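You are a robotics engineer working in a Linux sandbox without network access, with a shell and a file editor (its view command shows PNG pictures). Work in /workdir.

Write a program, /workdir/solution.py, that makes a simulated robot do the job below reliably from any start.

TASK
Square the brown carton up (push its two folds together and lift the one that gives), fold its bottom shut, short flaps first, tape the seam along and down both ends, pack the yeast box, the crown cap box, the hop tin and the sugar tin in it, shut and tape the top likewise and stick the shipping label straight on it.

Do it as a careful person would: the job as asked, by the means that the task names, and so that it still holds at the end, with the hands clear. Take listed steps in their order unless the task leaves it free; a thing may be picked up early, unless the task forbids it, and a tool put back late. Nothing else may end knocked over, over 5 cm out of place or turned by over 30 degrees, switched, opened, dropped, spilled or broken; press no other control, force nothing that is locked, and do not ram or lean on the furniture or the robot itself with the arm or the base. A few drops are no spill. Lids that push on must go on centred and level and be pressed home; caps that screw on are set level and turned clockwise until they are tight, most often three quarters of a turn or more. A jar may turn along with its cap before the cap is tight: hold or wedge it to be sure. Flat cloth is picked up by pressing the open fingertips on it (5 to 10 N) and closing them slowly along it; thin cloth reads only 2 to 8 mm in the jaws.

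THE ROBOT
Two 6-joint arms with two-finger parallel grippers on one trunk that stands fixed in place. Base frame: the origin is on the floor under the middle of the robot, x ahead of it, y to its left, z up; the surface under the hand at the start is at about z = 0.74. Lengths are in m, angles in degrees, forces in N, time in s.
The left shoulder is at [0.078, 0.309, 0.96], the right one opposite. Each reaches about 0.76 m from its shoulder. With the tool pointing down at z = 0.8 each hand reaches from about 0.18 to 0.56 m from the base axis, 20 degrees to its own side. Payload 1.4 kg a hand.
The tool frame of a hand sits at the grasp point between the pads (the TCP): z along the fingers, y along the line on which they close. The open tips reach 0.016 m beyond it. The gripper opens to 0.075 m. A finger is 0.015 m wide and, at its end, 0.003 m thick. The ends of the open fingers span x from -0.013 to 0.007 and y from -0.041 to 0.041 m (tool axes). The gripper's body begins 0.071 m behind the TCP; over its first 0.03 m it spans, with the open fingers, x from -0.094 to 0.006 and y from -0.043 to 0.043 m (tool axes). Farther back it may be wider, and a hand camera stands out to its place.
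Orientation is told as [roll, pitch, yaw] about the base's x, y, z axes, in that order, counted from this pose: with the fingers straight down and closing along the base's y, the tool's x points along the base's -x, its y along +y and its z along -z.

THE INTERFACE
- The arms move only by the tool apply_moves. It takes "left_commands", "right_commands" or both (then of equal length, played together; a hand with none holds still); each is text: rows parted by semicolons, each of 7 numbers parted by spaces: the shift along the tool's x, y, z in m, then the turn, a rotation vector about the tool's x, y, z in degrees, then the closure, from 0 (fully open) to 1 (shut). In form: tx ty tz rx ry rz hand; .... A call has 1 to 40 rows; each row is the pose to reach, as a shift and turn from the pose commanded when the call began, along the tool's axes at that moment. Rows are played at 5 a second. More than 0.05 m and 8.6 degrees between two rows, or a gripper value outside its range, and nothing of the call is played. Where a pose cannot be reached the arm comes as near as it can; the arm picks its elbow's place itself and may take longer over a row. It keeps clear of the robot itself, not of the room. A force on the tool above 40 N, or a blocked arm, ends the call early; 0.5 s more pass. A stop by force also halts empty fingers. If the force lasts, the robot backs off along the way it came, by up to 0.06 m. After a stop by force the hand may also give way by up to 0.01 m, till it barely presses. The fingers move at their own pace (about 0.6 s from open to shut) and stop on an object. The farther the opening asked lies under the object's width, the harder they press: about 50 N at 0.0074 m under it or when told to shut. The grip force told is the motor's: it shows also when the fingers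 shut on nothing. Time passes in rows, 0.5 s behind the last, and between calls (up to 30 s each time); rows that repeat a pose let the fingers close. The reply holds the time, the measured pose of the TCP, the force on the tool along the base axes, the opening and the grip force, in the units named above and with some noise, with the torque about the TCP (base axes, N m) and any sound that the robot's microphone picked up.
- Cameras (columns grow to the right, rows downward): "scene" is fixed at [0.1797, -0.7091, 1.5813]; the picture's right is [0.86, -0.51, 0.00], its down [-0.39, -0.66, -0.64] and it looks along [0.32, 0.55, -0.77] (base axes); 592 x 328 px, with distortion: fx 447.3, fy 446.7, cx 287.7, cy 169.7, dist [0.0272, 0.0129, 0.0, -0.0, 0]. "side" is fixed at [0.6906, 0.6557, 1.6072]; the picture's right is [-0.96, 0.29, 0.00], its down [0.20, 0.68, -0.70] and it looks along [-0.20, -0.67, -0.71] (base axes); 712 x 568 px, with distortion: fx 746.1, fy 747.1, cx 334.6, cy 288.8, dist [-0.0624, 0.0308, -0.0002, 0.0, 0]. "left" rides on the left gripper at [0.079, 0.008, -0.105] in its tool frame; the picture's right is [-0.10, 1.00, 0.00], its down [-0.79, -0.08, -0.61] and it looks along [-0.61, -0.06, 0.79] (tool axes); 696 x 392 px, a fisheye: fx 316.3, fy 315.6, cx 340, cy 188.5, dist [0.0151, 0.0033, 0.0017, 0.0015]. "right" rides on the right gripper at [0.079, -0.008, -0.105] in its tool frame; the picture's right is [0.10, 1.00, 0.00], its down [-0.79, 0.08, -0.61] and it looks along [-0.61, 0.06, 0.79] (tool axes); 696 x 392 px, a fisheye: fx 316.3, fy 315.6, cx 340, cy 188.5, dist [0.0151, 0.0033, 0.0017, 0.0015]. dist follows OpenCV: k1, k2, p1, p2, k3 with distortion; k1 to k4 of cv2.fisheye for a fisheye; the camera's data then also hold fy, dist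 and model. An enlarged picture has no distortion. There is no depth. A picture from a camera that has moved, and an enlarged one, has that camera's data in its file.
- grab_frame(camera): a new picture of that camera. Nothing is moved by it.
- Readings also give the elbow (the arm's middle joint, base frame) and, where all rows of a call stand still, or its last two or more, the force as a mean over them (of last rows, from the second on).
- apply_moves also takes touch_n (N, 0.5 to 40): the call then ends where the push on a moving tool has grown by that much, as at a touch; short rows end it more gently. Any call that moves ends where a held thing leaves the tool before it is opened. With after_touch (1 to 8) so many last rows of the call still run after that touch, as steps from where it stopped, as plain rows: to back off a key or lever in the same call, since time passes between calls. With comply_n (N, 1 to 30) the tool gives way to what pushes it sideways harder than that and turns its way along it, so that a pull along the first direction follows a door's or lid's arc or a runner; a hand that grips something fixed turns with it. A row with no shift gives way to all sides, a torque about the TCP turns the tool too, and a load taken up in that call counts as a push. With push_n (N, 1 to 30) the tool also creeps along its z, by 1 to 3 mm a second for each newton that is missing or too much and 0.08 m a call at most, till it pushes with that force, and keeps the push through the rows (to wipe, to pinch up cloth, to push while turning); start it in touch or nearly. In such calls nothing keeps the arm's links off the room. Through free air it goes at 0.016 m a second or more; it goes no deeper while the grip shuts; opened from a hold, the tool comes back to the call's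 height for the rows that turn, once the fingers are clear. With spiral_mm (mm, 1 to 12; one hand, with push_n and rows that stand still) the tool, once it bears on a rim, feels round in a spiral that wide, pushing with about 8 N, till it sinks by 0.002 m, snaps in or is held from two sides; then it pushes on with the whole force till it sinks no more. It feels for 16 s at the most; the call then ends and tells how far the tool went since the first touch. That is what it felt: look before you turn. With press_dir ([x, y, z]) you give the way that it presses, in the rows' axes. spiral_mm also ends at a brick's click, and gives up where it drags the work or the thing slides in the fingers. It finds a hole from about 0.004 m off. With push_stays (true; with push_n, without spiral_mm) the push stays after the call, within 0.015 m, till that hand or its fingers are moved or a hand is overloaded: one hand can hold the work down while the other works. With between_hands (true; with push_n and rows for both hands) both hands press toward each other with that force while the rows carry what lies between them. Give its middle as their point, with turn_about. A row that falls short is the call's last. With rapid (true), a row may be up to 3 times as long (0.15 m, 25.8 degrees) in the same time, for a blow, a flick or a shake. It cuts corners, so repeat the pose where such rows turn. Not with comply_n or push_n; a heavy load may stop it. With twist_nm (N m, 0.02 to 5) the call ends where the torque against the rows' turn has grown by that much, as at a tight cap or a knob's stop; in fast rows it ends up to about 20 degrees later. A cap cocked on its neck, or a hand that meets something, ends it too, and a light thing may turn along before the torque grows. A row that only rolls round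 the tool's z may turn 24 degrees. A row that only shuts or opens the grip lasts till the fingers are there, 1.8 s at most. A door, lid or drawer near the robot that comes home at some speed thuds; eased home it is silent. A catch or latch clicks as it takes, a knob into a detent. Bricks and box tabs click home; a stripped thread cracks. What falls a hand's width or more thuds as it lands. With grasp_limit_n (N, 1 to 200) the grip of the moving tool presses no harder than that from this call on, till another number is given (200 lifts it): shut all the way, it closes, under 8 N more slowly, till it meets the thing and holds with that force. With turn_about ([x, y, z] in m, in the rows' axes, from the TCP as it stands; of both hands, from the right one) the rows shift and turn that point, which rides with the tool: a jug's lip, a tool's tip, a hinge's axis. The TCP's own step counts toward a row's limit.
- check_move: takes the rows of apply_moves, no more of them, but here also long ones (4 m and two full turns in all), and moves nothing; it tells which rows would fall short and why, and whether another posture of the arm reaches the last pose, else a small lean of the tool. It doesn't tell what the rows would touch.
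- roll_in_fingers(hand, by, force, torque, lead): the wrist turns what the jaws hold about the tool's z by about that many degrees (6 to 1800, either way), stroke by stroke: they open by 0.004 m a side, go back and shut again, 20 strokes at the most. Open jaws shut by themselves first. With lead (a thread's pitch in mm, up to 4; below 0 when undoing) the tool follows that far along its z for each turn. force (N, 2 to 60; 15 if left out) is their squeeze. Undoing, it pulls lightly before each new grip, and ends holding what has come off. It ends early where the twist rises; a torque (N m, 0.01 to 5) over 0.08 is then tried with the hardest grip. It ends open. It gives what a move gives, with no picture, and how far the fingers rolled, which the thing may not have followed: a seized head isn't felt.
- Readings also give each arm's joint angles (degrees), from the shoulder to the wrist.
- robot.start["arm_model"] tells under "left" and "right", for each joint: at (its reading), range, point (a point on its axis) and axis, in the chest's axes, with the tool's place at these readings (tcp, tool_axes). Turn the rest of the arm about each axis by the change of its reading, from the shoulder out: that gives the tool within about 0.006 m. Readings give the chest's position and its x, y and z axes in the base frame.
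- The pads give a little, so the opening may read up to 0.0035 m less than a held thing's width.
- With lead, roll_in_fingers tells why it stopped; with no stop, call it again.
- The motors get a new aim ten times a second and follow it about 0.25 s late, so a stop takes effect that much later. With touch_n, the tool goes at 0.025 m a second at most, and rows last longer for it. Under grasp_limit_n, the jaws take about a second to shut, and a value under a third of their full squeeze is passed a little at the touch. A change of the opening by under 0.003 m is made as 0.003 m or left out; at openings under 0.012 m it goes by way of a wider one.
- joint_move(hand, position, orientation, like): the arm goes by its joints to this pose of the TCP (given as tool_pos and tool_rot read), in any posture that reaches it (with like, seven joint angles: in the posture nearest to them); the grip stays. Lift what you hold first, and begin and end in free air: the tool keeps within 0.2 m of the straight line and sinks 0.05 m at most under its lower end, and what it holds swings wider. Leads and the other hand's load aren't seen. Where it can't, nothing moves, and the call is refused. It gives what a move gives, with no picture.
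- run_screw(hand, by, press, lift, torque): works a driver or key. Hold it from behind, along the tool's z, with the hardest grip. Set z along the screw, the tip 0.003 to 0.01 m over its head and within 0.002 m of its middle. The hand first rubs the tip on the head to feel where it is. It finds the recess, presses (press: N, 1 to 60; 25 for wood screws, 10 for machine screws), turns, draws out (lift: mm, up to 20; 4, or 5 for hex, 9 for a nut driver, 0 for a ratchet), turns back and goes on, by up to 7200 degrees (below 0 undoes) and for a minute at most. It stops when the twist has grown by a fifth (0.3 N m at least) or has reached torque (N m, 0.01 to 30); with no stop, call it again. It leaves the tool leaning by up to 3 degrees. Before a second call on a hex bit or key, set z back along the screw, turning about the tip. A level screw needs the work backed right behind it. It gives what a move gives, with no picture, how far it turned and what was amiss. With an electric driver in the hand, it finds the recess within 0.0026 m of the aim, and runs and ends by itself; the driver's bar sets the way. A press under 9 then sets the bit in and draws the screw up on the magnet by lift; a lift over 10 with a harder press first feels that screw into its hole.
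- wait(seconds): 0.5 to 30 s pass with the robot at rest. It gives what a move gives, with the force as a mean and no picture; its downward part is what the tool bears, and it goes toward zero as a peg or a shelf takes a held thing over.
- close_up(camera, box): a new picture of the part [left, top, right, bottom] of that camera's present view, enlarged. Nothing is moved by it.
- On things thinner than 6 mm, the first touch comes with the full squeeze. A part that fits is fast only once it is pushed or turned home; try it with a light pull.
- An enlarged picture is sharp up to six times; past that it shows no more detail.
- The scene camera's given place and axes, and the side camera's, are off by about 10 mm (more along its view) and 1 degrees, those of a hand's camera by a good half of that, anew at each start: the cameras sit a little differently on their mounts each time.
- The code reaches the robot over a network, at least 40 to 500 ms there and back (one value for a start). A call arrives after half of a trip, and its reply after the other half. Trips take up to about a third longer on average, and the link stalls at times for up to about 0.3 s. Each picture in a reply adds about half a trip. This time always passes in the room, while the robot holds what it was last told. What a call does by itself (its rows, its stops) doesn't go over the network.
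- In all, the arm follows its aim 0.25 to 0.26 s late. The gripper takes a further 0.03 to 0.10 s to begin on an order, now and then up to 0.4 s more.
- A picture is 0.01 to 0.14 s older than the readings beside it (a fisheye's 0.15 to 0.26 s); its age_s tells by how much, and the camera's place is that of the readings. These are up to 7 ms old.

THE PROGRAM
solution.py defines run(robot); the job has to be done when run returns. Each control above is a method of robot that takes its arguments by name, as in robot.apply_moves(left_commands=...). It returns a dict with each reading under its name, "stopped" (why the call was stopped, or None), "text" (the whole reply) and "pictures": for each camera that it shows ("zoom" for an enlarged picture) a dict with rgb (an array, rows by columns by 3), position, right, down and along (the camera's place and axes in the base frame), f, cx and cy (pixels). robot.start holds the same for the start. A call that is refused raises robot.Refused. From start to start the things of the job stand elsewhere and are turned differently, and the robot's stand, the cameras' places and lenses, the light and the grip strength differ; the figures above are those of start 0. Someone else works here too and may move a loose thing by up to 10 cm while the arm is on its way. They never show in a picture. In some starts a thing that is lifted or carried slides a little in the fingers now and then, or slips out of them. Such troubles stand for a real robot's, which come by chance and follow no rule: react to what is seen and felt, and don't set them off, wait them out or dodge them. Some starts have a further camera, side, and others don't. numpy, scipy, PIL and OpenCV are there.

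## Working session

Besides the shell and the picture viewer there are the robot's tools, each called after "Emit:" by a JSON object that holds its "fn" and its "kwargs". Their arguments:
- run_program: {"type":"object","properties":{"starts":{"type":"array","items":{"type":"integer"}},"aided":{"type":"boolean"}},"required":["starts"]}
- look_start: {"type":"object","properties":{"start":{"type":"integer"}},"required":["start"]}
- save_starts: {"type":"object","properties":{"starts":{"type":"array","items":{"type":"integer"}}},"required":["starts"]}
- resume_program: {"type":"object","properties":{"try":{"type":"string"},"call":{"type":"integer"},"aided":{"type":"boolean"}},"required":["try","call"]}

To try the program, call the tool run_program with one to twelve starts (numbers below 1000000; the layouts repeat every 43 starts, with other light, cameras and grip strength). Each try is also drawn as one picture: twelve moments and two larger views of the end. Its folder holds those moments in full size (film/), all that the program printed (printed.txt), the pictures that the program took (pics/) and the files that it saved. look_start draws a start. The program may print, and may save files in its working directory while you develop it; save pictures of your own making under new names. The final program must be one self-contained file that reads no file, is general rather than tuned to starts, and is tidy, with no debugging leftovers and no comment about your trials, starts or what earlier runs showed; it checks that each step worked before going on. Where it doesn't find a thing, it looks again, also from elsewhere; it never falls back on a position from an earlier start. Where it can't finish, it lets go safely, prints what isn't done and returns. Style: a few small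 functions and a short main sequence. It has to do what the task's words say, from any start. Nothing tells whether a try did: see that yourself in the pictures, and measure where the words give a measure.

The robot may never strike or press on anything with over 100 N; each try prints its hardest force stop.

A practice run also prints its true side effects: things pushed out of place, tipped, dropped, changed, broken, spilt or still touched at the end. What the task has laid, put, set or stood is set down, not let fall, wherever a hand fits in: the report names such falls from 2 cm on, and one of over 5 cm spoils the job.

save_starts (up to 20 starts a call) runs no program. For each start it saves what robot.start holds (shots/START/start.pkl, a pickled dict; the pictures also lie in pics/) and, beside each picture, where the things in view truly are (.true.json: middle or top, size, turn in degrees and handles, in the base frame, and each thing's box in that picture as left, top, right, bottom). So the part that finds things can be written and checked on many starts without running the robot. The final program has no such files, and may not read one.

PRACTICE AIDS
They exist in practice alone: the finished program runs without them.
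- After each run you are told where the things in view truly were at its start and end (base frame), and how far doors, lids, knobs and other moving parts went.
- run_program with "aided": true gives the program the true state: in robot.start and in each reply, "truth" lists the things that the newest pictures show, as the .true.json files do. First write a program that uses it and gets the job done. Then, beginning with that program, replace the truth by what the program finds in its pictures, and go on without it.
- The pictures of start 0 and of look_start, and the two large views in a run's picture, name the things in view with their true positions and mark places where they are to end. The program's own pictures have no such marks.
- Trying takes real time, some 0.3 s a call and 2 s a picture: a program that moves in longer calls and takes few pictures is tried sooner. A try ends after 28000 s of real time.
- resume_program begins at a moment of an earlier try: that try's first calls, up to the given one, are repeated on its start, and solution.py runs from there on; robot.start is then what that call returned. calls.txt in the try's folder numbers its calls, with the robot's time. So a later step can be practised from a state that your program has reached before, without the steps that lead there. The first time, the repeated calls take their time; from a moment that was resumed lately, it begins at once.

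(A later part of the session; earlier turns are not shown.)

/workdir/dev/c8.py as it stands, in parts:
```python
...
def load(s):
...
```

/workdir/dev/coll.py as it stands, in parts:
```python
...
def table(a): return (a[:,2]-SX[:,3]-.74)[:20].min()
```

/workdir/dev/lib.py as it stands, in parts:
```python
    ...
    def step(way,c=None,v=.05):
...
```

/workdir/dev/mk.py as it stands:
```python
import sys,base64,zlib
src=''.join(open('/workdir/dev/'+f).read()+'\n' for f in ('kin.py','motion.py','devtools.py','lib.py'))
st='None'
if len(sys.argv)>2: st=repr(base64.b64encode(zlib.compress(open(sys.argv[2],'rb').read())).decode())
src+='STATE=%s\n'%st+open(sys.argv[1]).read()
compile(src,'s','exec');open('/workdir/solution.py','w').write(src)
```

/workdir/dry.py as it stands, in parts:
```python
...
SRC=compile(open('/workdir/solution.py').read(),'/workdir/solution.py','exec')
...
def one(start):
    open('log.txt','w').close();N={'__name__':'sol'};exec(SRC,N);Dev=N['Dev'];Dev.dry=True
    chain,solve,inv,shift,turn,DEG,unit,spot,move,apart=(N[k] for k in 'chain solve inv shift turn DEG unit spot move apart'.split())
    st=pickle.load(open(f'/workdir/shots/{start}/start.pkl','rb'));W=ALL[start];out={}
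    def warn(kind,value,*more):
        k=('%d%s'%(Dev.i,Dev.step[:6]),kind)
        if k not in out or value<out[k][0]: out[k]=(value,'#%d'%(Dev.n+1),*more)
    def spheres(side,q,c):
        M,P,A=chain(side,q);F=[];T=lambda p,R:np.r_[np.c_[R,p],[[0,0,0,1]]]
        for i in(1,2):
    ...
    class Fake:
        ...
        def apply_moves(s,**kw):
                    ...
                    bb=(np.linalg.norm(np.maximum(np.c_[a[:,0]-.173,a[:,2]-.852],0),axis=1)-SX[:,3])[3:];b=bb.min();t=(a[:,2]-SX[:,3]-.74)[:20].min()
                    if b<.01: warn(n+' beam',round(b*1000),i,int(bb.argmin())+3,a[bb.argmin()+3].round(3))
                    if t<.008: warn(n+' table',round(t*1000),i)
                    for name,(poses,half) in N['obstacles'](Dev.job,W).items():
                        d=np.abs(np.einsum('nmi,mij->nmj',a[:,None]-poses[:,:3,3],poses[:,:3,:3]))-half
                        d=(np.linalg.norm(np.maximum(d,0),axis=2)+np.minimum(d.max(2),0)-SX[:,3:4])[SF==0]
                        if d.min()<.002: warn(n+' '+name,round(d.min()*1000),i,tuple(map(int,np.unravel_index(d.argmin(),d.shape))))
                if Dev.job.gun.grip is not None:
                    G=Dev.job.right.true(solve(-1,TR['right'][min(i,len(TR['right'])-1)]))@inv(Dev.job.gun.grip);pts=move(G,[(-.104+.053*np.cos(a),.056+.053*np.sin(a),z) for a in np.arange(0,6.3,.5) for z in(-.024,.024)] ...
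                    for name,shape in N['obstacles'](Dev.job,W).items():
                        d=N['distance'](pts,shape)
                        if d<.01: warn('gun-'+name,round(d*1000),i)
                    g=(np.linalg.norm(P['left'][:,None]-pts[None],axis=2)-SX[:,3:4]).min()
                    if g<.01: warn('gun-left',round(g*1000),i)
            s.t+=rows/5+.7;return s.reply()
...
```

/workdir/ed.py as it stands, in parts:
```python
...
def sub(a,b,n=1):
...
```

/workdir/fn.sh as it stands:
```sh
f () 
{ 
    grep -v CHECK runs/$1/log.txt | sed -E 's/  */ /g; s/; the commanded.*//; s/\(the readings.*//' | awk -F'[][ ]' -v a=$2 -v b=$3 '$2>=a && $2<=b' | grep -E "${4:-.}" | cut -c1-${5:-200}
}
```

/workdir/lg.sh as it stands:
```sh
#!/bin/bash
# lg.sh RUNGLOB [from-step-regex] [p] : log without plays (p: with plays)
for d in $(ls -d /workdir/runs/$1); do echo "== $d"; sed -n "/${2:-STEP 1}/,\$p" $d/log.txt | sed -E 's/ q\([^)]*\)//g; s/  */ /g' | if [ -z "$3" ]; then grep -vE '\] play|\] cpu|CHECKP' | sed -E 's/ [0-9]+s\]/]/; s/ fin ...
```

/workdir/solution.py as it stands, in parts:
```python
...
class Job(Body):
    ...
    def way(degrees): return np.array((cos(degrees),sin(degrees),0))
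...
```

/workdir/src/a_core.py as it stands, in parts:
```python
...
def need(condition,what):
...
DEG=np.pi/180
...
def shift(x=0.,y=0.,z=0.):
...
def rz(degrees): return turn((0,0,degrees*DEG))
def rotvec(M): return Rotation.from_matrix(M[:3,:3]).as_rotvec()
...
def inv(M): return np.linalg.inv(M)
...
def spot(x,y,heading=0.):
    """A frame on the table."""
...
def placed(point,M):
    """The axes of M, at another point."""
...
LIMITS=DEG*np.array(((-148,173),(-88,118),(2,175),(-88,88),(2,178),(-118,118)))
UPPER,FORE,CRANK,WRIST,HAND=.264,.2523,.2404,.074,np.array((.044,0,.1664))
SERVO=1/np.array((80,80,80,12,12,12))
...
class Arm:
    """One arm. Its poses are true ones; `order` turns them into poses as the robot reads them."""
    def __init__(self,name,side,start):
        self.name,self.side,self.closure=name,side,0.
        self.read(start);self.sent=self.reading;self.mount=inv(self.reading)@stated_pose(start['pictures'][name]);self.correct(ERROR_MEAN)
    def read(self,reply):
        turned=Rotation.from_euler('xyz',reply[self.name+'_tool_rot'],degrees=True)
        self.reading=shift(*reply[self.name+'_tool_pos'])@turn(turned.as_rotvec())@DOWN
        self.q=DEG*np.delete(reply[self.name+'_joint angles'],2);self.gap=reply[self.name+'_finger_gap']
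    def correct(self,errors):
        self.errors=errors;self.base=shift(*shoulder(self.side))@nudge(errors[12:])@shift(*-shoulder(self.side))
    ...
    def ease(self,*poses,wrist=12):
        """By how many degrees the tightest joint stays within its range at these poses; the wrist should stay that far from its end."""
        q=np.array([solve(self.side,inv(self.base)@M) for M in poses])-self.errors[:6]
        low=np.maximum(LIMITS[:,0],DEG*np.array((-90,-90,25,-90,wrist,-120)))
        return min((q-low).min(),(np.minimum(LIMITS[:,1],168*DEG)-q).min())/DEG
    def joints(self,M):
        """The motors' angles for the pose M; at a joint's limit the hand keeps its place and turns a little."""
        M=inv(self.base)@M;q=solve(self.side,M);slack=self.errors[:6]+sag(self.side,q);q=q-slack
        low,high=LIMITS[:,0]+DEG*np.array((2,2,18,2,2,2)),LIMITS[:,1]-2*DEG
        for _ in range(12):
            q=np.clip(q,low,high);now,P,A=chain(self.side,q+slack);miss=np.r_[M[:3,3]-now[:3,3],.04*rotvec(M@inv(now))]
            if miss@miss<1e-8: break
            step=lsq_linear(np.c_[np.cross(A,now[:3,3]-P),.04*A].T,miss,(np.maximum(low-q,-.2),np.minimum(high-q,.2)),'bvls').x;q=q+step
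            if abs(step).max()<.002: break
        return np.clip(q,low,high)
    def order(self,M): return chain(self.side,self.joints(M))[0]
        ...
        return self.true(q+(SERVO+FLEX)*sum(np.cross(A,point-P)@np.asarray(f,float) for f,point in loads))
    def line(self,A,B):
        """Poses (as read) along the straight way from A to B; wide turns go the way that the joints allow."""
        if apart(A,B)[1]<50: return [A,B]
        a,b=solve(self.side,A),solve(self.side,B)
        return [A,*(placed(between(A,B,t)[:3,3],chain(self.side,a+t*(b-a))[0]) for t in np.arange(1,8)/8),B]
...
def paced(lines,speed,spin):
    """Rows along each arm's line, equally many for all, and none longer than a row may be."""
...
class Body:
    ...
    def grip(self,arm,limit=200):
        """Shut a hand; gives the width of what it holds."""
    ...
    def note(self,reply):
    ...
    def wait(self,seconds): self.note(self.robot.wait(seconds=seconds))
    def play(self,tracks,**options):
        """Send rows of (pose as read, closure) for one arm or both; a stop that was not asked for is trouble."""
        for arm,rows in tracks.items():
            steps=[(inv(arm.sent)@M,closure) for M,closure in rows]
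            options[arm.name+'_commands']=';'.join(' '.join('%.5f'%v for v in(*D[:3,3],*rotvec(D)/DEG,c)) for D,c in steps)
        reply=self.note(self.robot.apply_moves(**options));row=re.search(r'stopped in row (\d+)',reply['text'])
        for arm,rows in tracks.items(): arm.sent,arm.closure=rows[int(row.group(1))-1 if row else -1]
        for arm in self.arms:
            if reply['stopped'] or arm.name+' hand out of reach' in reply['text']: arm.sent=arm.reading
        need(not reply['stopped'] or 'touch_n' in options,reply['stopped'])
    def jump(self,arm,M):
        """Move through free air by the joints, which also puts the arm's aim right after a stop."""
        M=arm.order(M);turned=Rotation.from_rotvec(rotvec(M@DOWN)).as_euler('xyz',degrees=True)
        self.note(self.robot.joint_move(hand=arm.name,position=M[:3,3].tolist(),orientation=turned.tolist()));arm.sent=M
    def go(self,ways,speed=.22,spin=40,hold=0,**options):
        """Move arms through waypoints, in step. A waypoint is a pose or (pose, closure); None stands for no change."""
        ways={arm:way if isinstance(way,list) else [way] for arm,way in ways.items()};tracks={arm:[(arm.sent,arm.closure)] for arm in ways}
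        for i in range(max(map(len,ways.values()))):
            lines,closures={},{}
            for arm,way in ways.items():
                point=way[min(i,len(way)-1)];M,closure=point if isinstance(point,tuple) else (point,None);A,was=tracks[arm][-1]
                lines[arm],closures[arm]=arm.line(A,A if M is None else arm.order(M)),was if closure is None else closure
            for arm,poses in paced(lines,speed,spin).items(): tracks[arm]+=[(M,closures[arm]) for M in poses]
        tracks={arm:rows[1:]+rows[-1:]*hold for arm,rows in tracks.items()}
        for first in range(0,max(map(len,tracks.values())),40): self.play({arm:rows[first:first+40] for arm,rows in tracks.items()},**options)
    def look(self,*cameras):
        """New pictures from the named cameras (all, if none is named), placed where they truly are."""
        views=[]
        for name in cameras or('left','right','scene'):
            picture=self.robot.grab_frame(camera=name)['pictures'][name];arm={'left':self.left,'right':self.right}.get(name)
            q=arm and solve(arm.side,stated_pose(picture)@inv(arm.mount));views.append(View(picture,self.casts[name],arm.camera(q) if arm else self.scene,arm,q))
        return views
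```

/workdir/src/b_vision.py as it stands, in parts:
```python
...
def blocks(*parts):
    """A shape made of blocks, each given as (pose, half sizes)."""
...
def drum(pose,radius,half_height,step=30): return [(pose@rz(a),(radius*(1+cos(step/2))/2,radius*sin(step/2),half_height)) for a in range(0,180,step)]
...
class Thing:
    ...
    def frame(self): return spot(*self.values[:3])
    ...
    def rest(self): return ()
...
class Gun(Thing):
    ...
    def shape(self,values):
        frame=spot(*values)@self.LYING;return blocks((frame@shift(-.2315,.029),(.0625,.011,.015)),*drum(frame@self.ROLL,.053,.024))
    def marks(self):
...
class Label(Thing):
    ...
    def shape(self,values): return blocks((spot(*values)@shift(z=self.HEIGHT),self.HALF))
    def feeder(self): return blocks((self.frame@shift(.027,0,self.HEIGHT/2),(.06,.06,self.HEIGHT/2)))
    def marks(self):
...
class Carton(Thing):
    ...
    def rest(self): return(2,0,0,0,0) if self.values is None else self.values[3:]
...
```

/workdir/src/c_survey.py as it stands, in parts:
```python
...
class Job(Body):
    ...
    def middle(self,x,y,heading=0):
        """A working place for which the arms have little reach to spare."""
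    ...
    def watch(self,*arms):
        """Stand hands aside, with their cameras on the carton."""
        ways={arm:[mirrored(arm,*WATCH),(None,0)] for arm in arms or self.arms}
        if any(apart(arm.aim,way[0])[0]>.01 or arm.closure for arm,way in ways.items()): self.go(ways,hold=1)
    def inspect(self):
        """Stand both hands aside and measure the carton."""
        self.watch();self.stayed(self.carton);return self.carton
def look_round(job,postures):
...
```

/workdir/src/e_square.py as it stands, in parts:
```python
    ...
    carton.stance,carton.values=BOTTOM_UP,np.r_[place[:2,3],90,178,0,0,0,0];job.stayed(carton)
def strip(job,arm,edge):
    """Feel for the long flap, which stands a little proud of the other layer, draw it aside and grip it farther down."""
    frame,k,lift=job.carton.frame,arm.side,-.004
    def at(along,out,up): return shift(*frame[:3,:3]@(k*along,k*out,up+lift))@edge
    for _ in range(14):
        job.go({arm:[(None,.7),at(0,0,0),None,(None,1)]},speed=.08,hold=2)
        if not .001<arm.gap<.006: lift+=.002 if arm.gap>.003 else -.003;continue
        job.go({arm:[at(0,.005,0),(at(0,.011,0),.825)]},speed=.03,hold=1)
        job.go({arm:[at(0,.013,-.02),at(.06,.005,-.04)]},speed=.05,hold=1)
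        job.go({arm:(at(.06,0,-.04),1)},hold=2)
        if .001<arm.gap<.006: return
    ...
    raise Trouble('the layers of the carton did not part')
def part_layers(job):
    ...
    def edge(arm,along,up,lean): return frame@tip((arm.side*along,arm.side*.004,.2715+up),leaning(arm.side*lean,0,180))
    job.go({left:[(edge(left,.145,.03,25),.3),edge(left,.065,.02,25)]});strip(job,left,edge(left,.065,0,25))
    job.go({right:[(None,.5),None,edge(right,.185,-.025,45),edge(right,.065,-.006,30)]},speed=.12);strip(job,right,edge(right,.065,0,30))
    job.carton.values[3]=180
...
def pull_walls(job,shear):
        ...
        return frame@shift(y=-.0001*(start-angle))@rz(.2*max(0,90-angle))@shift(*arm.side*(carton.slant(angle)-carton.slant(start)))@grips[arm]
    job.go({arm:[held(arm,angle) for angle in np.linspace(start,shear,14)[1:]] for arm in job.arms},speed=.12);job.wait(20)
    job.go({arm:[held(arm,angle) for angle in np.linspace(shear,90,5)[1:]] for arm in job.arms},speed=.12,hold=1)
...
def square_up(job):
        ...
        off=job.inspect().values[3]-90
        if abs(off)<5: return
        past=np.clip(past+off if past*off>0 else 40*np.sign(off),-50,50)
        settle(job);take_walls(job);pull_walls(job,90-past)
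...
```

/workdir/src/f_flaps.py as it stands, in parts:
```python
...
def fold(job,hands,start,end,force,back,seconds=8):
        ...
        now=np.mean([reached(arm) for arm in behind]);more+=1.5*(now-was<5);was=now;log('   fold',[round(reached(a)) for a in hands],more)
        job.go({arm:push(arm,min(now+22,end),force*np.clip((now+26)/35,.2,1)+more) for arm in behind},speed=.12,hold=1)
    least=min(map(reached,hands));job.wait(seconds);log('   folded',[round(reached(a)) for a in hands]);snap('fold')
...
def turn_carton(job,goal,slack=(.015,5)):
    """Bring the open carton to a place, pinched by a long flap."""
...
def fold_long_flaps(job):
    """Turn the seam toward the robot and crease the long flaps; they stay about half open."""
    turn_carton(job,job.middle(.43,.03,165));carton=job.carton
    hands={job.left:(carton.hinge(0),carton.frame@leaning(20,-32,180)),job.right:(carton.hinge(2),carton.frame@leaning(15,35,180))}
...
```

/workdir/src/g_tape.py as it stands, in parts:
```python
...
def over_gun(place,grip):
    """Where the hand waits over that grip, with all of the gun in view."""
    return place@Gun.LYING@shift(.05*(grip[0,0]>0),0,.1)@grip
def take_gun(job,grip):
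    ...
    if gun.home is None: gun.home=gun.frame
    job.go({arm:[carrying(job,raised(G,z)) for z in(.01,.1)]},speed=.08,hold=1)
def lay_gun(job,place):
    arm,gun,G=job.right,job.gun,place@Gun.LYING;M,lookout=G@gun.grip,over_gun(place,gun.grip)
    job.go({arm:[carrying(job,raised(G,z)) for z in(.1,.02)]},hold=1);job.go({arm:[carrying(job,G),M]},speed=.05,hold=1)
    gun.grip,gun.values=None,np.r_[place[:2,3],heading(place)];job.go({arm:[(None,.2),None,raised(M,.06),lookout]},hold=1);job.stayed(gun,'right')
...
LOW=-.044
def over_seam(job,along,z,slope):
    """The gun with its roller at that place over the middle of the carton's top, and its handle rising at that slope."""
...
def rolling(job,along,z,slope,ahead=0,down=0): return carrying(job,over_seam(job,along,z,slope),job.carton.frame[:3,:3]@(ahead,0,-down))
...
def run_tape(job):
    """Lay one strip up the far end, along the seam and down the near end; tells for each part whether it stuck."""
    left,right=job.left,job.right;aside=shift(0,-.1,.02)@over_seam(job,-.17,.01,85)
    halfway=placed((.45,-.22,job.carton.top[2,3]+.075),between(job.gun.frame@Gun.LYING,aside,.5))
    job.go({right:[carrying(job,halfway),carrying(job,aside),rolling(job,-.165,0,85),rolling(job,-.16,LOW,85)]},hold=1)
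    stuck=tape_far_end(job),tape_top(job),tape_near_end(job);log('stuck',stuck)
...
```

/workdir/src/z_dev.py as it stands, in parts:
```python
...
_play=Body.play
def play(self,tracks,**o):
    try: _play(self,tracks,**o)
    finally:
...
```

View /workdir/m.png

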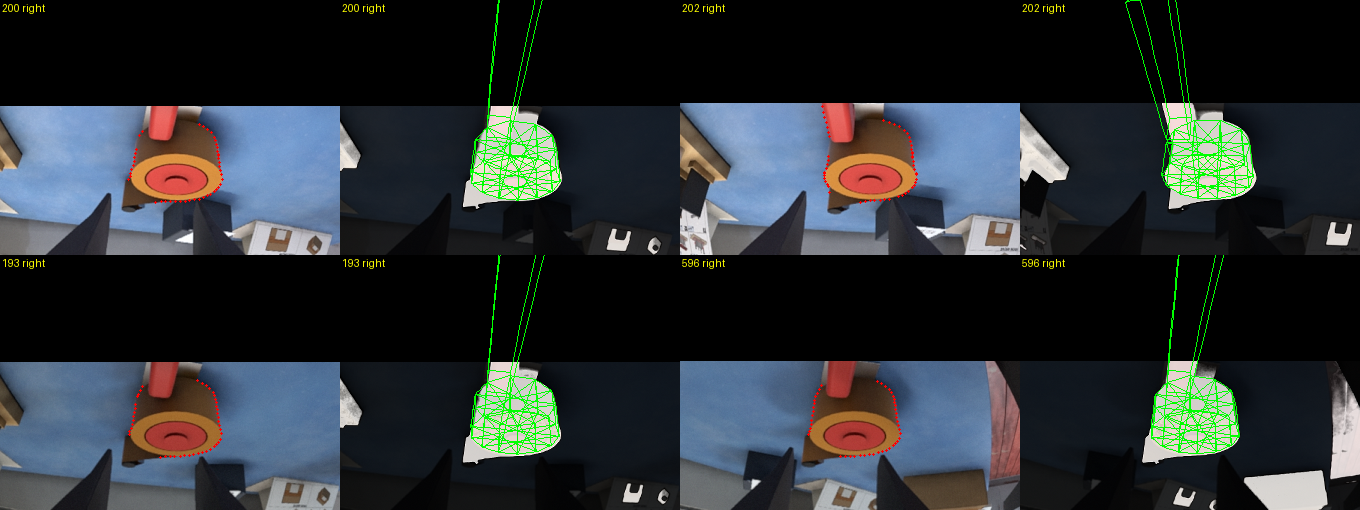

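```bash
cd /workdir && . ./fn.sh; sed -i 's/Sx//' fn.sh; ./lg.sh 070_start50 'STEP 2' | sed -n '1,48p' | grep -v 'tin\|box\|label\|gun' | cut -c1-170; ./lg.sh 070_start70 'STEP 2' | sed -n '1,12p' | cut -c1-170
```

```text
== /workdir/runs/070_start50
[54] STEP 2 square_up
[58] carton [0.86] 0.86 (464 -69) (-7 2 0 0 0 0) mv(-1 0) ERR (-1 0) 0 
[63] carton [0.87] 0.87 (399 2) (1 2 0 0 0 0) mv(9 -8) ERR (-1 1) -0 
[67] carton [0.88] 0.88 (399 1) (1 2 0 0 0 0) mv(-1 -1) ERR (-2 0) -0 
[71] carton [0.8] 0.80 (400 2) (1 2 0 0 0 0) mv(2 0) ERR (0 0) -0 
[82] carton [0.88] 0.88 (333 -18) (90 179 -2 0 0 0) mv(-4 6) ERR (-2 -1) -0 bw178 lw2 rw2
[104] carton [0.9] 0.90 (340 -18) (91 94 2 -3 -2 4) mv(-2 0) ERR (-1 -1) -0 bw94 lw86 rw86
[106] snap s106_square_up_end bw94 lw86 rw86
[106] STEP 3 splay_long_flaps
[109] carton [0.9] 0.90 (340 -18) (91 94 2 -3 -2 4) mv(0 0) ERR (-1 -1) -0 bw94 lw86 rw86
[110] fold [-19, -19] 0.0
[111] fold [0, 1] 0.0
[112] fold [12, 14] 0.0
[113] fold [21, 20] 0.0
[114] fold [21, 20] 1.5
[115] fold [26, 27] 1.5
[116] fold [26, 27] 3.0
[118] folded [35, 34]
[119] snap s119_splay_long_flaps_fold bbf-40 bw94 fbf-36 lw86 rw86
[122] snap s122_splay_long_flaps_end bbf-18 bw94 fbf-16 lw86 rw86
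[122] STEP 4 fold_short_flaps
[126] carton [0.89] 0.89 (340 -16) (89 93 -17 -2 -16 4) mv(-1 2) ERR (-2 0) -1 bbf-18 bw94 fbf-16 lw86 rw86
[127] fold [-18, -20] 0.0
[128] fold [1, -1] 0.0
[129] fold [26, 25] 0.0
[130] fold [51, 49] 0.0
[131] fold [76, 71] 0.0
[132] fold [88, 86] 0.0
[133] fold [102, 91] 0.0
[134] fold [102, 108] 0.0
[135] fold [102, 110] 1.5
[136] fold [103, 111] 3.0
[137] fold [109, 127] 3.0
[138] fold [163, 132] 3.0
[140] folded [164, 174]
[141] snap s141_fold_short_flaps_fold bw169 fbf-51 lbf9 lw11 rbf6 rw11
[144] snap s144_fold_short_flaps_end bbf-47 bw170 fbf-41 lbf13 lw10 rbf13 rw10
[144] STEP 5 fold_long_flaps
[148] carton [0.36] 0.72 (412 -64) (121 134 -32 86 -28 93) mv(72 -47) ERR (-2 0) -1 bbf-32 bw135 fbf-28 lbf3 lw45 rbf2 rw45
[148] turn right (59 100 258) [-0. -0.465 -0.885]
[156] carton [0.77] 0.77 (405 25) (164 134 -30 86 -26 97) mv(0 -5) ERR (-1 -1) 0 bbf-32 bw132 fbf-27 lbf3 lw48 rbf2
[157] fold [-23, -23] 0.0
[158] fold [-2, -5] 0.0
[159] fold [30, 22] 0.0
[160] fold [62, 57] 0.0
[162] folded [91, 88]
[163] snap s163_fold_long_flaps_fold bbf-31 btf-2 bw178 fbf3 lbf-2 lw2 rbf2 rw2
== /workdir/runs/070_start70
[54] STEP 2 square_up
[58] carton [0.73] 0.73 (477 -158) (0 2 0 0 0 0) mv(0 0) ERR (0 0) -0 
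[63] carton [0.77] 0.77 (419 -39) (0 2 0 0 0 0) mv(4 -16) ERR (-1 1) -0 
[67] carton [0.78] 0.78 (420 -39) (0 2 0 0 0 0) mv(1 0) ERR (0 1) -0 
[71] carton [0.8] 0.80 (420 -40) (-1 2 0 0 0 0) mv(0 -1) ERR (0 -1) -1 
[82] carton [0.69] 0.70 (360 -48) (90 180 -1 0 -1 -2) mv(-2 10) ERR (0 0) 0 bw178 lw2 rw2
[104] carton [0.14, 0.14, 0.12, 0.14, 0.12, 0.12, 0.09] 0.00 0 mv0 bw158 lbf-9 lw22 rbf-3 rw22
[107] carton [0.11, 0.14, 0.14, 0.12, 0.12, 0.09, 0.12] 0.00 0 mv0 bw158 lbf-9 lw22 rbf-3 rw22
[107] TROUBLE the carton was not found again
[108] snap s108_square_up_trouble bw158 lbf-9 lw22 rbf-3 rw22
[127] carton [0.08, 0.05, 0.06, 0.06, 0.06, 0.06, 0.06] 0.00 0 mv0 bw158 lbf-9 lw22 rbf-3 rw22
```

```bash
cd /workdir && . ./fn.sh; f 070_start50 132 139 play 170; echo; f 070_start70 94 101 . 190; python3 mont.py 4 350 runs/070_start50/s119* runs/070_start50/s141* runs/070_start70/s108* runs/070_start70/v102*.png
```

```text
[132 216s] play 3 L (334 50 935) e(5 -7 23) 3deg F(1 3 10) g0.0 q(37 11 104 48 66 -48) R (349 -83 938) e(14 5 24) 5deg F(2 -3 11) g0.0 q(30 9 106 48 64 -54)
[133 217s] play 2 L (333 55 922) e(4 -10 25) 4deg F(-1 4 10) g0.0 q(37 12 106 46 67 -48) R (352 -81 931) e(20 16 33) 8deg F(0 -2 13) g0.0 q(30 9 107 45 65 -54)
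[134 218s] play 2 L (333 56 921) e(5 -16 34) 6deg F(2 3 14) g0.0 q(37 12 106 46 68 -49) R (354 -91 916) e(23 12 27) 8deg F(2 -2 10) g0.0 q(30 11 108 45 68 -54)
[135 219s] play 2 L (334 56 921) e(5 -23 40) 8deg F(-3 4 17) g0.0 q(37 12 106 46 68 -49) R (356 -92 914) e(26 18 33) 9deg F(0 -3 12) g0.0 q(30 11 108 44 68 -55)
[136 220s] play 2 L (335 57 920) e(9 -30 44) 10deg F(-4 4 18) g0.0 q(36 12 106 46 68 -49) R (357 -93 913) e(29 25 36) 11deg F(0 -2 12) g0.0 q(30 11 109 44 68 -55)
[137 221s] play 2 L (337 63 917) e(15 -32 46) 11deg F(0 2 20) g0.0 q(36 12 106 46 69 -49) R (356 -105 903) e(32 21 30) 10deg F(3 -3 12) g0.0 q(30 12 109 45 70 -55)
[138 222s] play 2 L (333 95 884) e(9 -12 20) 5deg F(-6 6 6) g0.0 q(35 15 108 48 75 -50) R (354 -109 902) e(32 28 35) 12deg F(0 -2 14) g0.0 q(30 11 110 45 72 -55)
[139 223s] play 2 R (347 -135 883) e(24 15 20) 8deg F(4 -2 8) g0.0 q(28 12 112 46 75 -56)

[94 150s] play 3 R (372 -119 1026) e(-3 1 1) 0deg F(-2 1 0) g13.2 q(10 6 97 68 58 101)
[95 152s] play 11 R (373 -167 1011) e(2 14 26) 6deg F(2 4 11) g13.2 q(-2 6 104 66 53 88)
[96 154s] play 3 R (367 -167 1010) e(1 14 26) 6deg F(3 3 8) g2.7 q(-2 5 105 66 52 89)
[97 157s] play 13 L (312 -76 992) e(-4 -2 6) 2deg F(-7 8 -4) g2.7 q(53 27 69 60 74 -20) R (442 -28 1012) e(9 -5 28) 5deg F(9 -4 10) g2.7 q(19 28 74 63 56 103)
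[99 179s] play 5 L (287 -7 991) e(8 -5 4) 2deg F(2 -3 3) g2.7 q(49 11 90 57 71 -30) R (458 -83 1012) e(0 13 28) 5deg F(2 2 7) g2.7 q(12 25 78 63 56 102)
[100 180s] play 4 L (286 -6 988) e(5 -17 -55) 1deg F(1 -2 0) g37.5 q(49 11 91 57 71 -30) R (457 -81 1014) e(0 0 0) 0deg F(-2 -1 0) g37.8 q(12 24 78 63 56 102) right hand out of reach, approa
[101 186s] play 24 L (291 247 1015) e(0 -12 -55) 0deg F(1 0 2) g74.5 q(3 -32 125 55 64 -51) R (291 -271 1041) e(1 -12 -29) 0deg F(2 1 2) g75.1 q(-5 -32 117 63 60 -66)
```

View /workdir/m.png

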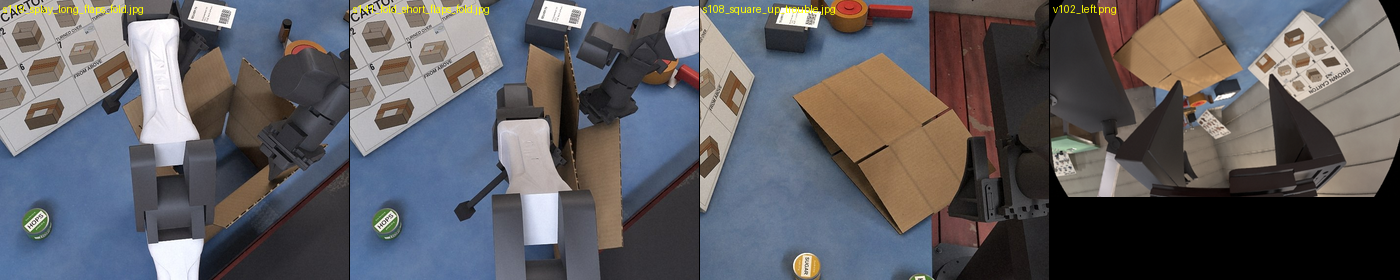

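```bash
cd /workdir && for d in runs/070_* runs/069_*; do echo -n "${d##*/}: "; awk '/STEP 2 /{f=1} /STEP 3 /{f=0} f&&/find carton/&&/bw/&&!/bw17/{match($0,/\([0-9-]+ [0-9]+ [0-9-]+ [0-9-]+ [0-9-]+ [0-9-]+\)/);split(substr($0,RSTART+1,RLENGTH),a," ");match($0,/bw[0-9]+/);printf "%s/%s ",a[2],substr($0,RSTART+2,RLENGTH-2)} /STEP 4 /{g=1;printf "| "} /STEP 5 /{g=0} g&&/find carton/{match($0,/bw[0-9]+/);printf "bw%s ",substr($0,RSTART+2,RLENGTH-2)} g&&/fold \[/{n++;m=$NF} g&&/folded/{printf "n%d more%s %s%s",n,m,$(NF-1),$NF} /STEP 10 /{h=1;n=0} /STEP 11 /{h=0} h&&/fold \[/{n++;m=$NF} h&&/folded/{printf " | top n%d more%s %s%s",n,m,$(NF-1),$NF}' $d/log.txt; echo; done
```

```text
070_start46: 91/88 | bw88 n8 more0.0 [150,151] | top n8 more0.0 [151,151]
070_start49: 123/122 131/128 143/143 143/143 143/143 92/92 | bw n8 more0.0 [150,152] | top n8 more0.0 [152,151]
070_start50: 94/94 | bw94 n12 more3.0 [164,174]
070_start56: 93/93 | bw92 n8 more0.0 [150,150] | top n8 more0.0 [151,150]
070_start63: 101/95 103/95 81/84 78/84 98/98 98/98 85/86 | bw87 n8 more0.0 [152,151]
070_start67: 95/96 95/96 89/90 | bw91 n8 more0.0 [154,152] | top n8 more0.0 [147,152]
070_start68: 96/94 96/94 88/89 | bw86 n8 more0.0 [150,153] | top n8 more0.0 [151,153]
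070_start70: /158 /158 /158 /158 /158 /158 /158 /158 /158 /158 /158 /158 /158 /158 
070_start74: 96/95 96/95 86/88 | bw88 n8 more0.0 [151,150] | top n8 more0.0 [149,152]
070_start75: 95/95 | bw93 n8 more0.0 [148,150]
070_start79: 94/93 | bw93 n8 more0.0 [152,153] | top n8 more0.0 [154,152]
070_start85: 92/93 | bw93 n8 more0.0 [151,151] | top n8 more0.0 [152,150]
069_start43: 95/94 90/88 | bw90 n8 more0.0 [153,154] | top n8 more0.0 [153,154]
069_start46: 
069_start56: 94/92 | bw90 n8 more0.0 [150,150]
069_start63: 98/96 87/88 | bw89 n8 more0.0 [153,152] | top n8 more0.0 [152,151]
069_start71: 99/99 85/85 90/91 | bw91 n8 more0.0 [154,152] | top n8 more0.0 [155,149]
069_start75: 100/94 /118 /118 /118 112/111 112/111 
069_start78: 95/96 89/91 | bw92 n8 more0.0 [152,153] | top n8 more0.0 [153,152]
069_start85: 93/94 | bw93 n8 more0.0 [152,150] | top n8 more0.0 [153,151]
```

```bash
cd /workdir && . ./fn.sh; f 070_start49 86 124 'play|TROU|find c' 175 | sed -E 's/ q\([^)]*\)//g' | grep -v 'play 2[0-9] \|play 1[5-9] '| cut -c1-150; echo; f 070_start46 497 517 . 150 | sed -E 's/ q\([^)]*\)//g' | grep -v 'label at'
```

```text
[86 136s] play 10 L (349 129 986) e(4 -10 5) 3deg F(2 -2 1) g13.3
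[87 138s] play 3 L (352 130 986) e(2 -9 4) 3deg F(-4 -2 0) g2.7
[88 141s] play 12 R (357 -66 1020) e(0 -1 0) 0deg F(3 0 1) g37.4
[89 143s] play 6 R (355 -66 1019) e(-2 -1 -2) 0deg F(-3 0 0) g10.1
[90 145s] play 6 R (357 -66 1023) e(-1 -1 -1) 0deg F(-3 0 0) g10.1
[91 148s] play 6 R (357 -66 1025) e(0 -1 0) 0deg F(-2 0 -1) g2.3
[92 149s] play 3 R (367 -66 1025) e(-1 0 0) 0deg F(-7 0 -4) g13.3
[93 152s] play 11 R (367 -109 1012) e(4 16 28) 7deg F(1 2 8) g13.3
[94 153s] play 3 R (361 -109 1011) e(4 16 27) 7deg F(2 4 8) g2.7
[95 157s] play 13 L (306 -21 988) e(-2 -3 7) 3deg F(-6 8 -4) g2.7 R (440 27 1013) e(14 -6 28) 5deg F(10 -3 8) g2.7
[97 179s] play 5 L (280 46 986) e(7 -9 5) 2deg F(1 -2 2) g2.7 R (452 -29 1013) e(0 12 28) 5deg F(1 3 8) g2.7
[98 181s] play 4 L (277 50 982) e(3 -18 -56) 2deg F(0 -1 0) g37.4 R (452 -28 1014) e(0 0 0) 0deg F(1 0 1) g37.8 right hand out of r
[102 186s] find carton [0.2] 0.45 (480 16) (86 114 23 10 -5 -12) moved (118 8) lbf-8 lw40 rbf-6 rw40
[105 186s] find carton [0.51] 0.59 (465 8) (84 129 16 7 -4 -9) moved (-15 -7) lbf-8 lw40 rbf-6 rw40
[106 194s] play 10 R (504 -94 980) e(1 -14 -20) 1deg F(0 0 0) g64.0
[107 196s] play 3 {'grasp_limit_n': 200} R (505 -94 976) e(1 -15 -24) 1deg F(-1 0 1) g2.7
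[108 199s] play 11 R (409 -92 979) e(2 -16 -22) 1deg F(1 0 4) g2.7
[109 201s] play 4 R (407 -89 1015) e(0 -13 -30) 0deg F(-3 -1 -4) g44.9
[110 203s] play 8 L (290 247 1012) e(-1 -13 -57) 0deg F(0 0 1) g74.5 R (291 -271 1044) e(1 -11 -26) 1deg F(1 0 1) g74.9
[113 203s] find carton [0.04] 0.70 (525 -6) (31 123 3 3 -10 -9) moved (165 -14) ERR (-3 -2) 3 bw122 rbf-5 rw58
[114 208s] play 9 R (496 -120 977) e(0 -14 -25) 0deg F(1 0 1) g64.0
[115 210s] play 3 {'grasp_limit_n': 200} R (495 -118 976) e(-1 -14 -26) 0deg F(-2 -1 0) g2.7
[117 216s] play 4 R (429 -83 1021) e(-1 -14 -27) 0deg F(-4 -1 -3) g44.5
[118 218s] play 8 L (290 247 1012) e(-1 -13 -57) 0deg F(0 0 0) g74.5 R (292 -271 1043) e(2 -12 -27) 0deg F(2 0 2) g74.5
[121 218s] find carton [0.71] 0.71 (363 0) (83 131 1 -8 0 -4) moved (3 -8) ERR (-1 2) -1 bw128 lbf-8 lw52 rbf-5 rw52
[123 227s] play 3 L (334 106 956) e(25 -4 -37) 8deg F(3 4 9) g2.7 R (406 -130 970) e(-10 -20 -25) 4deg F(-1 -5 4) g19.9
[123 227s] TROUBLE a long flap was missed

[497 900s] play 3 {'grasp_limit_n': 200} R (355 -373 764) e(0 -1 1) 0deg F(0 0 1) g22.0
[498 903s] play 9 R (355 -375 862) e(-8 -5 -9) 3deg F(-4 0 -5) g21.8
[499 906s] play 10 R (307 -418 784) e(-15 3 -5) 3deg F(0 1 -3) g21.8
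[500 908s] play 6 R (308 -417 765) e(1 -1 2) 1deg F(-1 1 1) g21.8
[501 910s] play 6 R (306 -417 861) e(-2 -1 -3) 0deg F(1 0 0) g59.8
[502 910s] find tape gun [0.7] 0.70 (500 -429) (5) moved (1 -1) ERR (3 0) 0 
[502 910s] cpu 1
[504 912s] snap s504_return_gun_end btf90 bw92 ftf90 lbf90 ltf95 lw88
[504 912s] STEP 14 stick_label
[505 915s] play 11 L (289 260 1069) e(-1 0 -1) 0deg F(-1 -2 -2) g75.1 R (291 -261 1067) e(1 -1 -2) 0deg F(1 0 1) g74.9 q(2 -26 
[508 915s] find carton [0.78] 0.78 (413 21) (162 86 83 100 89 108) moved (-2 3) ERR (1 1) -1 btf90 bw92 ftf90 lbf90 ltf95 lw88 rtf95
[511 915s] label 0 4.579470647898057
[512 920s] play 9 L (328 417 1000) e(-2 -3 0) 1deg F(1 0 2) g75.1
[513 923s] play 9 R (407 -276 872) e(0 1 -1) 0deg F(1 0 5) g34.0
[514 923s] find label [0.0, 0.0, 0.0, 0.02, 0.0, 0.0, 0.0] 0.00 0 moved 0 
[517 923s] find label [0.03, 0.11, 0.04, 0.02, 0.01, 0.08, 0.01] 0.00 0 moved 0 
[517 923s] TROUBLE the label was not found again
```

```bash
cd /workdir && . ./fn.sh; cat > /tmp/a.py <<'E'
import pickle,glob
last=None
for f in sorted(glob.glob('/workdir/runs/070_start46/v*.pkl'),key=lambda f:int(f.split('/v')[-1].split('_')[0])):
    d=pickle.load(open(f,'rb'))
    for t in d['truth'] or []:
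        if t['name']=='shipping label':
            if t['centre']!=last: print(lastf if last else '',f[-18:],d['step'],t['centre'],t['yaw'])
            last=t['centre'];lastf=f[-18:]
E
python3 /tmp/a.py | head; f 070_start46 388 400 . 170 | sed -E 's/ q\([^)]*\)//g'; f 070_start67 105 113 play 150| sed -E 's/ q\([^)]*\)//g'
```

```text
 rt46/v002_left.pkl survey [0.515, -0.28, 0.815] -90.0
t46/v495_right.pkl t46/v502_right.pkl return_gun [0.59, -0.41, 0.74] -80.0
[390 711s] find carton [0.78] 0.78 (406 25) (163 86 -13 100 -16 100) moved (1 -5) ERR (0 3) -0 btf-14 bw92 ftf-15 lbf90 ltf96 lw88 rtf95
[391 716s] play 14 {'grasp_limit_n': 200} L (431 136 911) e(0 1 -5) 1deg F(-2 1 -2) g0.0 R (375 -86 917) e(-1 -1 1) 0deg F(-2 -1 -3) g0.0 q(22 9 118 
[391 716s] fold [-20, -19] 0.0
[392 718s] play 3 L (425 119 915) e(5 11 -6) 2deg F(2 3 1) g0.0 R (379 -68 918) e(-5 -10 -4) 2deg F(-6 -6 -2) g0.0
[392 718s] fold [-3, -3] 0.0
[393 719s] play 3 L (419 98 912) e(13 17 -4) 4deg F(3 5 2) g0.0 R (386 -49 915) e(-7 -18 -6) 4deg F(-4 -7 2) g0.0
[393 719s] fold [17, 15] 0.0
[394 720s] play 3 L (414 81 901) e(20 18 5) 5deg F(2 6 5) g0.0 R (391 -29 902) e(-2 -14 2) 2deg F(-4 -6 4) g0.0
[394 720s] fold [37, 38] 0.0
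[395 722s] play 3 L (410 66 881) e(20 6 13) 4deg F(-3 4 6) g0.0 R (395 -14 881) e(6 -2 12) 2deg F(-2 -4 4) g0.0
[395 722s] fold [62, 63] 0.0
[396 723s] play 3 L (411 60 864) e(0 0 0) 0deg F(-1 1 2) g0.0 R (398 -9 864) e(0 0 0) 0deg F(-1 -2 2) g0.0 stopped in row 3 (ri
[396 723s] TROUBLE stopped in row 3 (right hand): the force on the tool passed its limit at 40 N 
[397 723s] snap s397_fold_long_flaps_trouble bbf90 btf85 bw92 fbf90 ftf84 lbf90 ltf96 lw88 rtf95
[399 727s] play 4 {'grasp_limit_n': 200} L (419 66 881) e(9 5 17) 2deg F(-3 6 9) g74.2 R (411 -7 881) e(13 2 16) 3deg F(1 -3 7) g74.0 q(31 24 109 14 
[400 728s] play 3 L (403 77 898) e(-3 0 -11) 2deg F(-3 1 -2) g74.7 R (388 -22 901) e(0 0 -8) 1deg F(3 1 -1) g74.9
[105 168s] play 3 L (319 18 1024) e(5 -1 2) 1deg F(2 1 2) g13.3
[106 171s] play 10 L (323 69 987) e(5 -10 5) 3deg F(3 -4 3) g13.3
[107 172s] play 3 L (326 69 987) e(3 -10 5) 3deg F(-4 -1 0) g2.5
[108 175s] play 12 R (338 -127 1018) e(-1 -1 -1) 1deg F(-3 -2 -2) g37.1
[109 178s] play 6 R (338 -126 1020) e(-1 -1 -1) 1deg F(-1 0 -1) g10.4
[110 180s] play 6 R (338 -126 1022) e(0 0 -1) 0deg F(-2 0 0) g10.4
[111 183s] play 6 R (340 -126 1026) e(1 0 0) 0deg F(0 0 0) g2.5
[112 184s] play 3 R (348 -124 1026) e(-1 1 1) 0deg F(2 0 2) g13.3
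[113 187s] play 10 R (351 -169 1013) e(5 16 28) 7deg F(0 5 10) g13.3
```

```bash
cd /workdir && cat ed.py && grep -h 'park' runs/070_start46/log.txt; grep -h -m3 'out of reach' runs/070_start70/log.txt runs/070_start68/log.txt | sed 's/.*right hand out/right hand out/' | head -3; grep -c . runs/070_start70/calls.txt; grep -h 'stopped in row' runs/0[67]*/log.txt | grep play | sed -E 's/.*stopped in row [0-9]+ //' | cut -c1-110 | sort | uniq -c
```

```text
import glob
def sub(a,b,n=1):
    "replace in whichever source file holds it"
    fs=[f for f in sorted(glob.glob('/workdir/src/*.py'))+['/workdir/stubs.py','/workdir/dry.py'] if a in open(f).read()];assert fs,('missing',a[:70]);assert len(fs)==1 or n==0,(fs,a[:70])
    for f in fs:
        s=open(f).read();assert n==0 or s.count(a)==n,(s.count(a),a[:70]);open(f,'w').write(s.replace(a,b))
def redef(name,text):
    "replace a top-level function"
    import re
    for f in sorted(glob.glob('/workdir/src/[a-y]_*.py')):
        s=open(f).read();m=re.search(r'^def %s\(.*\n(?:(?: .*)?\n)*?(?=\S|\Z|\n\S)'%name,s,re.M)
        if m: open(f,'w').write(s[:m.start()]+text.lstrip('\n')+s[m.end():]);return
    raise KeyError(name)
[182 343s] park [ 0.45 -0.26 52.5 ] 0.015216917046243339
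right hand out of reach, approached as far as the arm can: row 1 (row 1: the arm can't take that pose from this posture; short by 0.0 m and 5.0 degrees)
[117 251s]   play 13  L (291 -59 995) e(0 0 0) 0deg F(-3 2 -1) g2.7 q(54 23 73 63 78 -27) R (415 -18 1000) e(8 -8 6) 2deg F(-1 -6 1) g2.7 q(26 25 77 66 64 108) left hand out of reach, approached as far as the arm can: row 13 (row 13: the arm would meet the other arm; short by 0.007 m and 1.0 degrees)
[274 598s]   play 4  L (297 -72 911) e(0 0 0) 0deg F(-1 1 0) g52.6 q(72 19 119 -2 146 37) left hand out of reach, approached as far as the arm can: row 3 (row 3: the arm would meet the robot's body; short by 0.014 m and 0.0 degrees)
225
      1 (left hand): the arm was blocked (arm near the other arm); the commanded pose is now the measured one
      8 (left hand): the force on the tool passed its limit at 40 N (the readings are from after the stop); the comman
      3 (left hand): the held thing left the tool; the commanded pose is now the measured one
      3 (right hand): the force on the tool passed its limit at 40 N (the readings are from after the stop); the comma
      3 (right hand): the held thing left the tool; the commanded pose is now the measured one
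```

```bash
cd /workdir && cat > /tmp/e.py <<'E'
from ed import *
sub("import re\n","import re\nimport time\n")
sub("low=np.maximum(LIMITS[:,0],DEG*np.array((-90,-90,25,-90,wrist,-120)))","low=np.maximum(LIMITS[:,0],DEG*np.array((-90,-90,STRETCHED+2,-90,wrist,-120)))")
sub("low,high=LIMITS[:,0]+DEG*np.array((2,2,18,2,2,2)),LIMITS[:,1]-2*DEG","low,high=LIMITS[:,0]+2*DEG,LIMITS[:,1]-2*DEG;low[2]=STRETCHED*DEG")
sub("UPPER,FORE,CRANK","'# With the elbow straighter than this, its friction reads as a great force.'\nSTRETCHED=33\nUPPER,FORE,CRANK")
s=open('src/a_core.py').read();a=s.index("    def play(self");b=s.index("    def jump(self")
s=s[:a]+'''    def play(self,tracks,**options):
        """Send rows of (pose as read, closure) for one arm or both; tells how many were played. A stop is trouble."""
        for arm,rows in tracks.items():
            steps=[(inv(arm.sent)@M,closure) for M,closure in rows]
            options[arm.name+'_commands']=';'.join(' '.join('%.5f'%v for v in(*D[:3,3],*rotvec(D)/DEG,c)) for D,c in steps)
        reply=self.note(self.robot.apply_moves(**options));last=re.search(r'(?:stopped in|the arm can:) row (\\d+)',reply['text'])
        played=int(last[1]) if last else len(steps)
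        for arm,rows in tracks.items(): arm.sent,arm.closure=rows[played-1]
        for arm in self.arms:
            short=re.search(arm.name+r' hand out of reach.*?short by ([\\d.]+) m and ([\\d.]+)',reply['text'])
            if short: arm.sent=placed((arm.reading if float(short[1])>.004 else arm.sent)[:3,3],arm.reading if float(short[2])>2 else arm.sent)
            if reply['stopped']: arm.sent=arm.reading
            arm.astray|=bool(short or reply['stopped'])
        need(not reply['stopped'],reply['stopped']);return played
'''+s[b:]
a=s.index("    def go(self");b=s.index("    def look(self")
s=s[:a]+'''    def go(self,ways,speed=.22,spin=40,hold=0,**options):
        """Move arms through waypoints, in step. A waypoint is a pose or (pose, closure); None stands for no change."""
        ways={arm:way if isinstance(way,list) else [way] for arm,way in ways.items()};count=max(map(len,ways.values()))
        ways={arm:arm.waypoints(way+way[-1:]*(count-len(way))+[None]*hold) for arm,way in ways.items()}
        while any(ways.values()):
            tracks={arm:[(arm.sent,arm.closure)] for arm in ways}
            for points in zip(*ways.values()):
                rows=paced({arm:arm.line(tracks[arm][-1][0],M) for arm,(M,_) in zip(ways,points)},speed,spin)
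                for arm,(_,closure) in zip(ways,points): tracks[arm]+=[(M,closure) for M in rows[arm]]
            played=self.play({arm:rows[1:41] for arm,rows in tracks.items()},**options);ways={arm:rows[1+played:] for arm,rows in tracks.items()}
'''+s[b:]
open('src/a_core.py','w').write(s)
sub("    def line(self,A,B):",'''    def waypoints(self,way):
        """A way as a list of (pose as read, closure)."""
        points=[(self.sent,self.closure)]
        for point in way:
            M,closure=point if isinstance(point,tuple) else (point,None)
            points.append((points[-1][0] if M is None else self.order(M),points[-1][1] if closure is None else closure))
        return points[1:]
    def line(self,A,B):''')
sub('''    """One arm. Its poses are true ones; `order` turns them into poses as the robot reads them."""\n''','''    """One arm. Its poses are true ones; `order` turns them into poses as the robot reads them. After a stop its aim is `astray`, known only roughly."""\n    astray=False\n''')
sub("orientation=turned.tolist()));arm.sent=M","orientation=turned.tolist()));arm.sent,arm.astray=M,False")
sub('''"""Move through free air by the joints, which also puts the arm's aim right after a stop."""''','''"""Move through free air by the joints, which also puts the arm's aim right."""''')
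sub("        views=[]\n        for name in cameras","        views=[]\n        '# The pictures lag behind the readings, so the arms first come to rest.'\n        time.sleep(.4)\n        for name in cameras")
sub("self.go(ways,hold=1)\n    def inspect","self.go(ways,hold=1)\n        for arm,way in ways.items():\n            if arm.astray: self.jump(arm,way[0])\n    def inspect")
sub("    try: _play(self,tracks,**o)","    try: return _play(self,tracks,**o)")
sub("return blocks((frame@shift(-.2315,.029),(.0625,.011,.015)),*drum(frame@self.ROLL,.053,.024))","return blocks((frame@shift(-.2315,.029),(.0625,.011,.015)),*drum(frame@self.ROLL@rz(-values[2]),.053,.024))")
sub("shift(.05*(grip[0,0]>0),0,.1)@grip","shift(.05*np.sign(grip[0,0]),0,.1)@grip")
sub("blocks((self.frame@shift(.027,0,self.HEIGHT/2),(.06,.06,self.HEIGHT/2)))","blocks((self.frame@shift(.027,0,self.HEIGHT/2),(.06,.06,self.HEIGHT/2)),(self.frame@shift(z=self.HEIGHT/2),(*self.HALF[:2],self.HEIGHT/2)))")
sub("for z in(.01,.1)]},speed=.08,hold=1)","for z in(.01,.125)]},speed=.08,hold=1)")
sub("for z in(.1,.02)]},hold=1)","for z in(.125,.02)]},hold=1)")
sub("turn_carton(job,job.middle(.43,.03,165))","turn_carton(job,spot(min(.43,job.table.far-.188),.03,165))")
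sub("rolling(job,-.165,0,85),rolling(job,-.16,LOW,85)","rolling(job,-.16,0,85),rolling(job,-.156,LOW,85)")
sub("over_seam(job,-.17,.01,85)","over_seam(job,-.16,.01,85)")
sub("for arm in behind},speed=.12,hold=1)","for arm in behind},speed=.07,hold=1)")
sub("def strip(job,arm,edge):","def strip(job,arm,edge,depth):")
sub("[at(0,.013,-.02),at(.06,.005,-.04)]","[at(0,.013,max(-.02,-depth)),at(.06,.005,-depth)]")
sub("(at(.06,0,-.04),1)","(at(.06,0,-depth),1)")
sub("strip(job,left,edge(left,.065,0,25))","strip(job,left,edge(left,.065,0,25),.04)")
sub("strip(job,right,edge(right,.065,0,30))","strip(job,right,edge(right,.065,0,30),.017)")
sub("speed=.12);job.wait(20)","speed=.12);job.wait(30);job.wait(30)")
sub("""        if abs(off)<5: return
        past=np.clip(past+off if past*off>0 else 40*np.sign(off),-50,50)""","""        if abs(off)<3: return
        past=np.clip(past+.8*off if past*off>0 else 27*np.sign(off)+.6*off,-50,50)""")
sub("N={'__name__':'sol'};exec(SRC,N);","N={'__name__':'sol'};exec(SRC,N);__import__('time').sleep=lambda s:0;")
sub("+[(-.294,.029,0),(-.25,.029,0)])","+[(-.294,.029,0),(-.25,.029,0)]+([(.012,.03,-.025),(.012,-.017,-.025)] if abs(G[2,2])>.7 else []))")
E
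python3 - < /tmp/e.py && python3 mk.py && cat dall.sh && time ./dall.sh 'rake|no way|no room|CRASH|ROW|FAR|limit|feeder|gun-card |beam|clamp' 2>&1 | cut -c1-420 | tail -32
```

```text
#!/bin/bash
# dall.sh [regex of kinds to show] [starts]
cd /workdir; S=${2:-$(seq -s, 0 42)}
A=$(echo $S | tr , '\n' | awk 'NR%2' | paste -sd,); B=$(echo $S | tr , '\n' | awk '!(NR%2)' | paste -sd,)
(python3 dry.py $A > /tmp/d0 & python3 dry.py $B > /tmp/d1; wait)
cat /tmp/d0 /tmp/d1 | python3 -c "
import sys,re,collections
K=collections.defaultdict(list)
for l in sys.stdin:
    m=re.match(r'start (\d+): \d+ calls \d+ s (.*)',l)
    if not m: print(l[:300]);continue
    for w in filter(None,m[2].split('| ')):
        k,v=w.strip().rsplit(' ',1)
        try: K[k].append((float(v),int(m[1])))
        except ValueError: K[w[:150]].append((0,int(m[1])))
for k in sorted(K,key=lambda k:(int(re.match(r'\d+',k)[0]),k)):
    if re.search(sys.argv[1],k): print(k,'n=%d'%len(K[k]),*['%d:%d'%(s,v) for v,s in sorted(K[k])[:6]])
" "${1:-.}"
1clear_ left beam n=3 3:-9 7:7 0:9
1clear_ rake hop tin n=1 42:1
1clear_ rake yeast box n=1 28:1
2square right clamp n=1 28:-6
3splay_ left clamp n=20 28:-17 27:-9 35:-9 5:-8 9:-7 14:-7
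6tape_s right beam n=3 3:7 8:7 30:7
6tape_s right clamp n=2 13:-6 25:-6
7turn_o left beam n=34 0:4 1:4 2:4 3:4 4:4 7:4
7turn_o left clamp n=43 0:-6 1:-6 2:-6 3:-6 4:-6 7:-6
7turn_o right clamp n=43 3:-6 8:-6 13:-6 25:-6 30:-6 0:-5
8splay_ left clamp n=1 28:-9
9pack left beam n=4 18:3 39:9 33:10 37:10
9pack left clamp n=3 28:-11 27:-4 35:-4
12tape_s right clamp n=2 13:-6 25:-6
13return right beam n=3 3:7 8:7 30:7
14stick_ right clamp n=4 20:-9 7:-6 17:-4 40:-4
real	4m15.206s
user	7m27.863s
sys	0m1.648s
```

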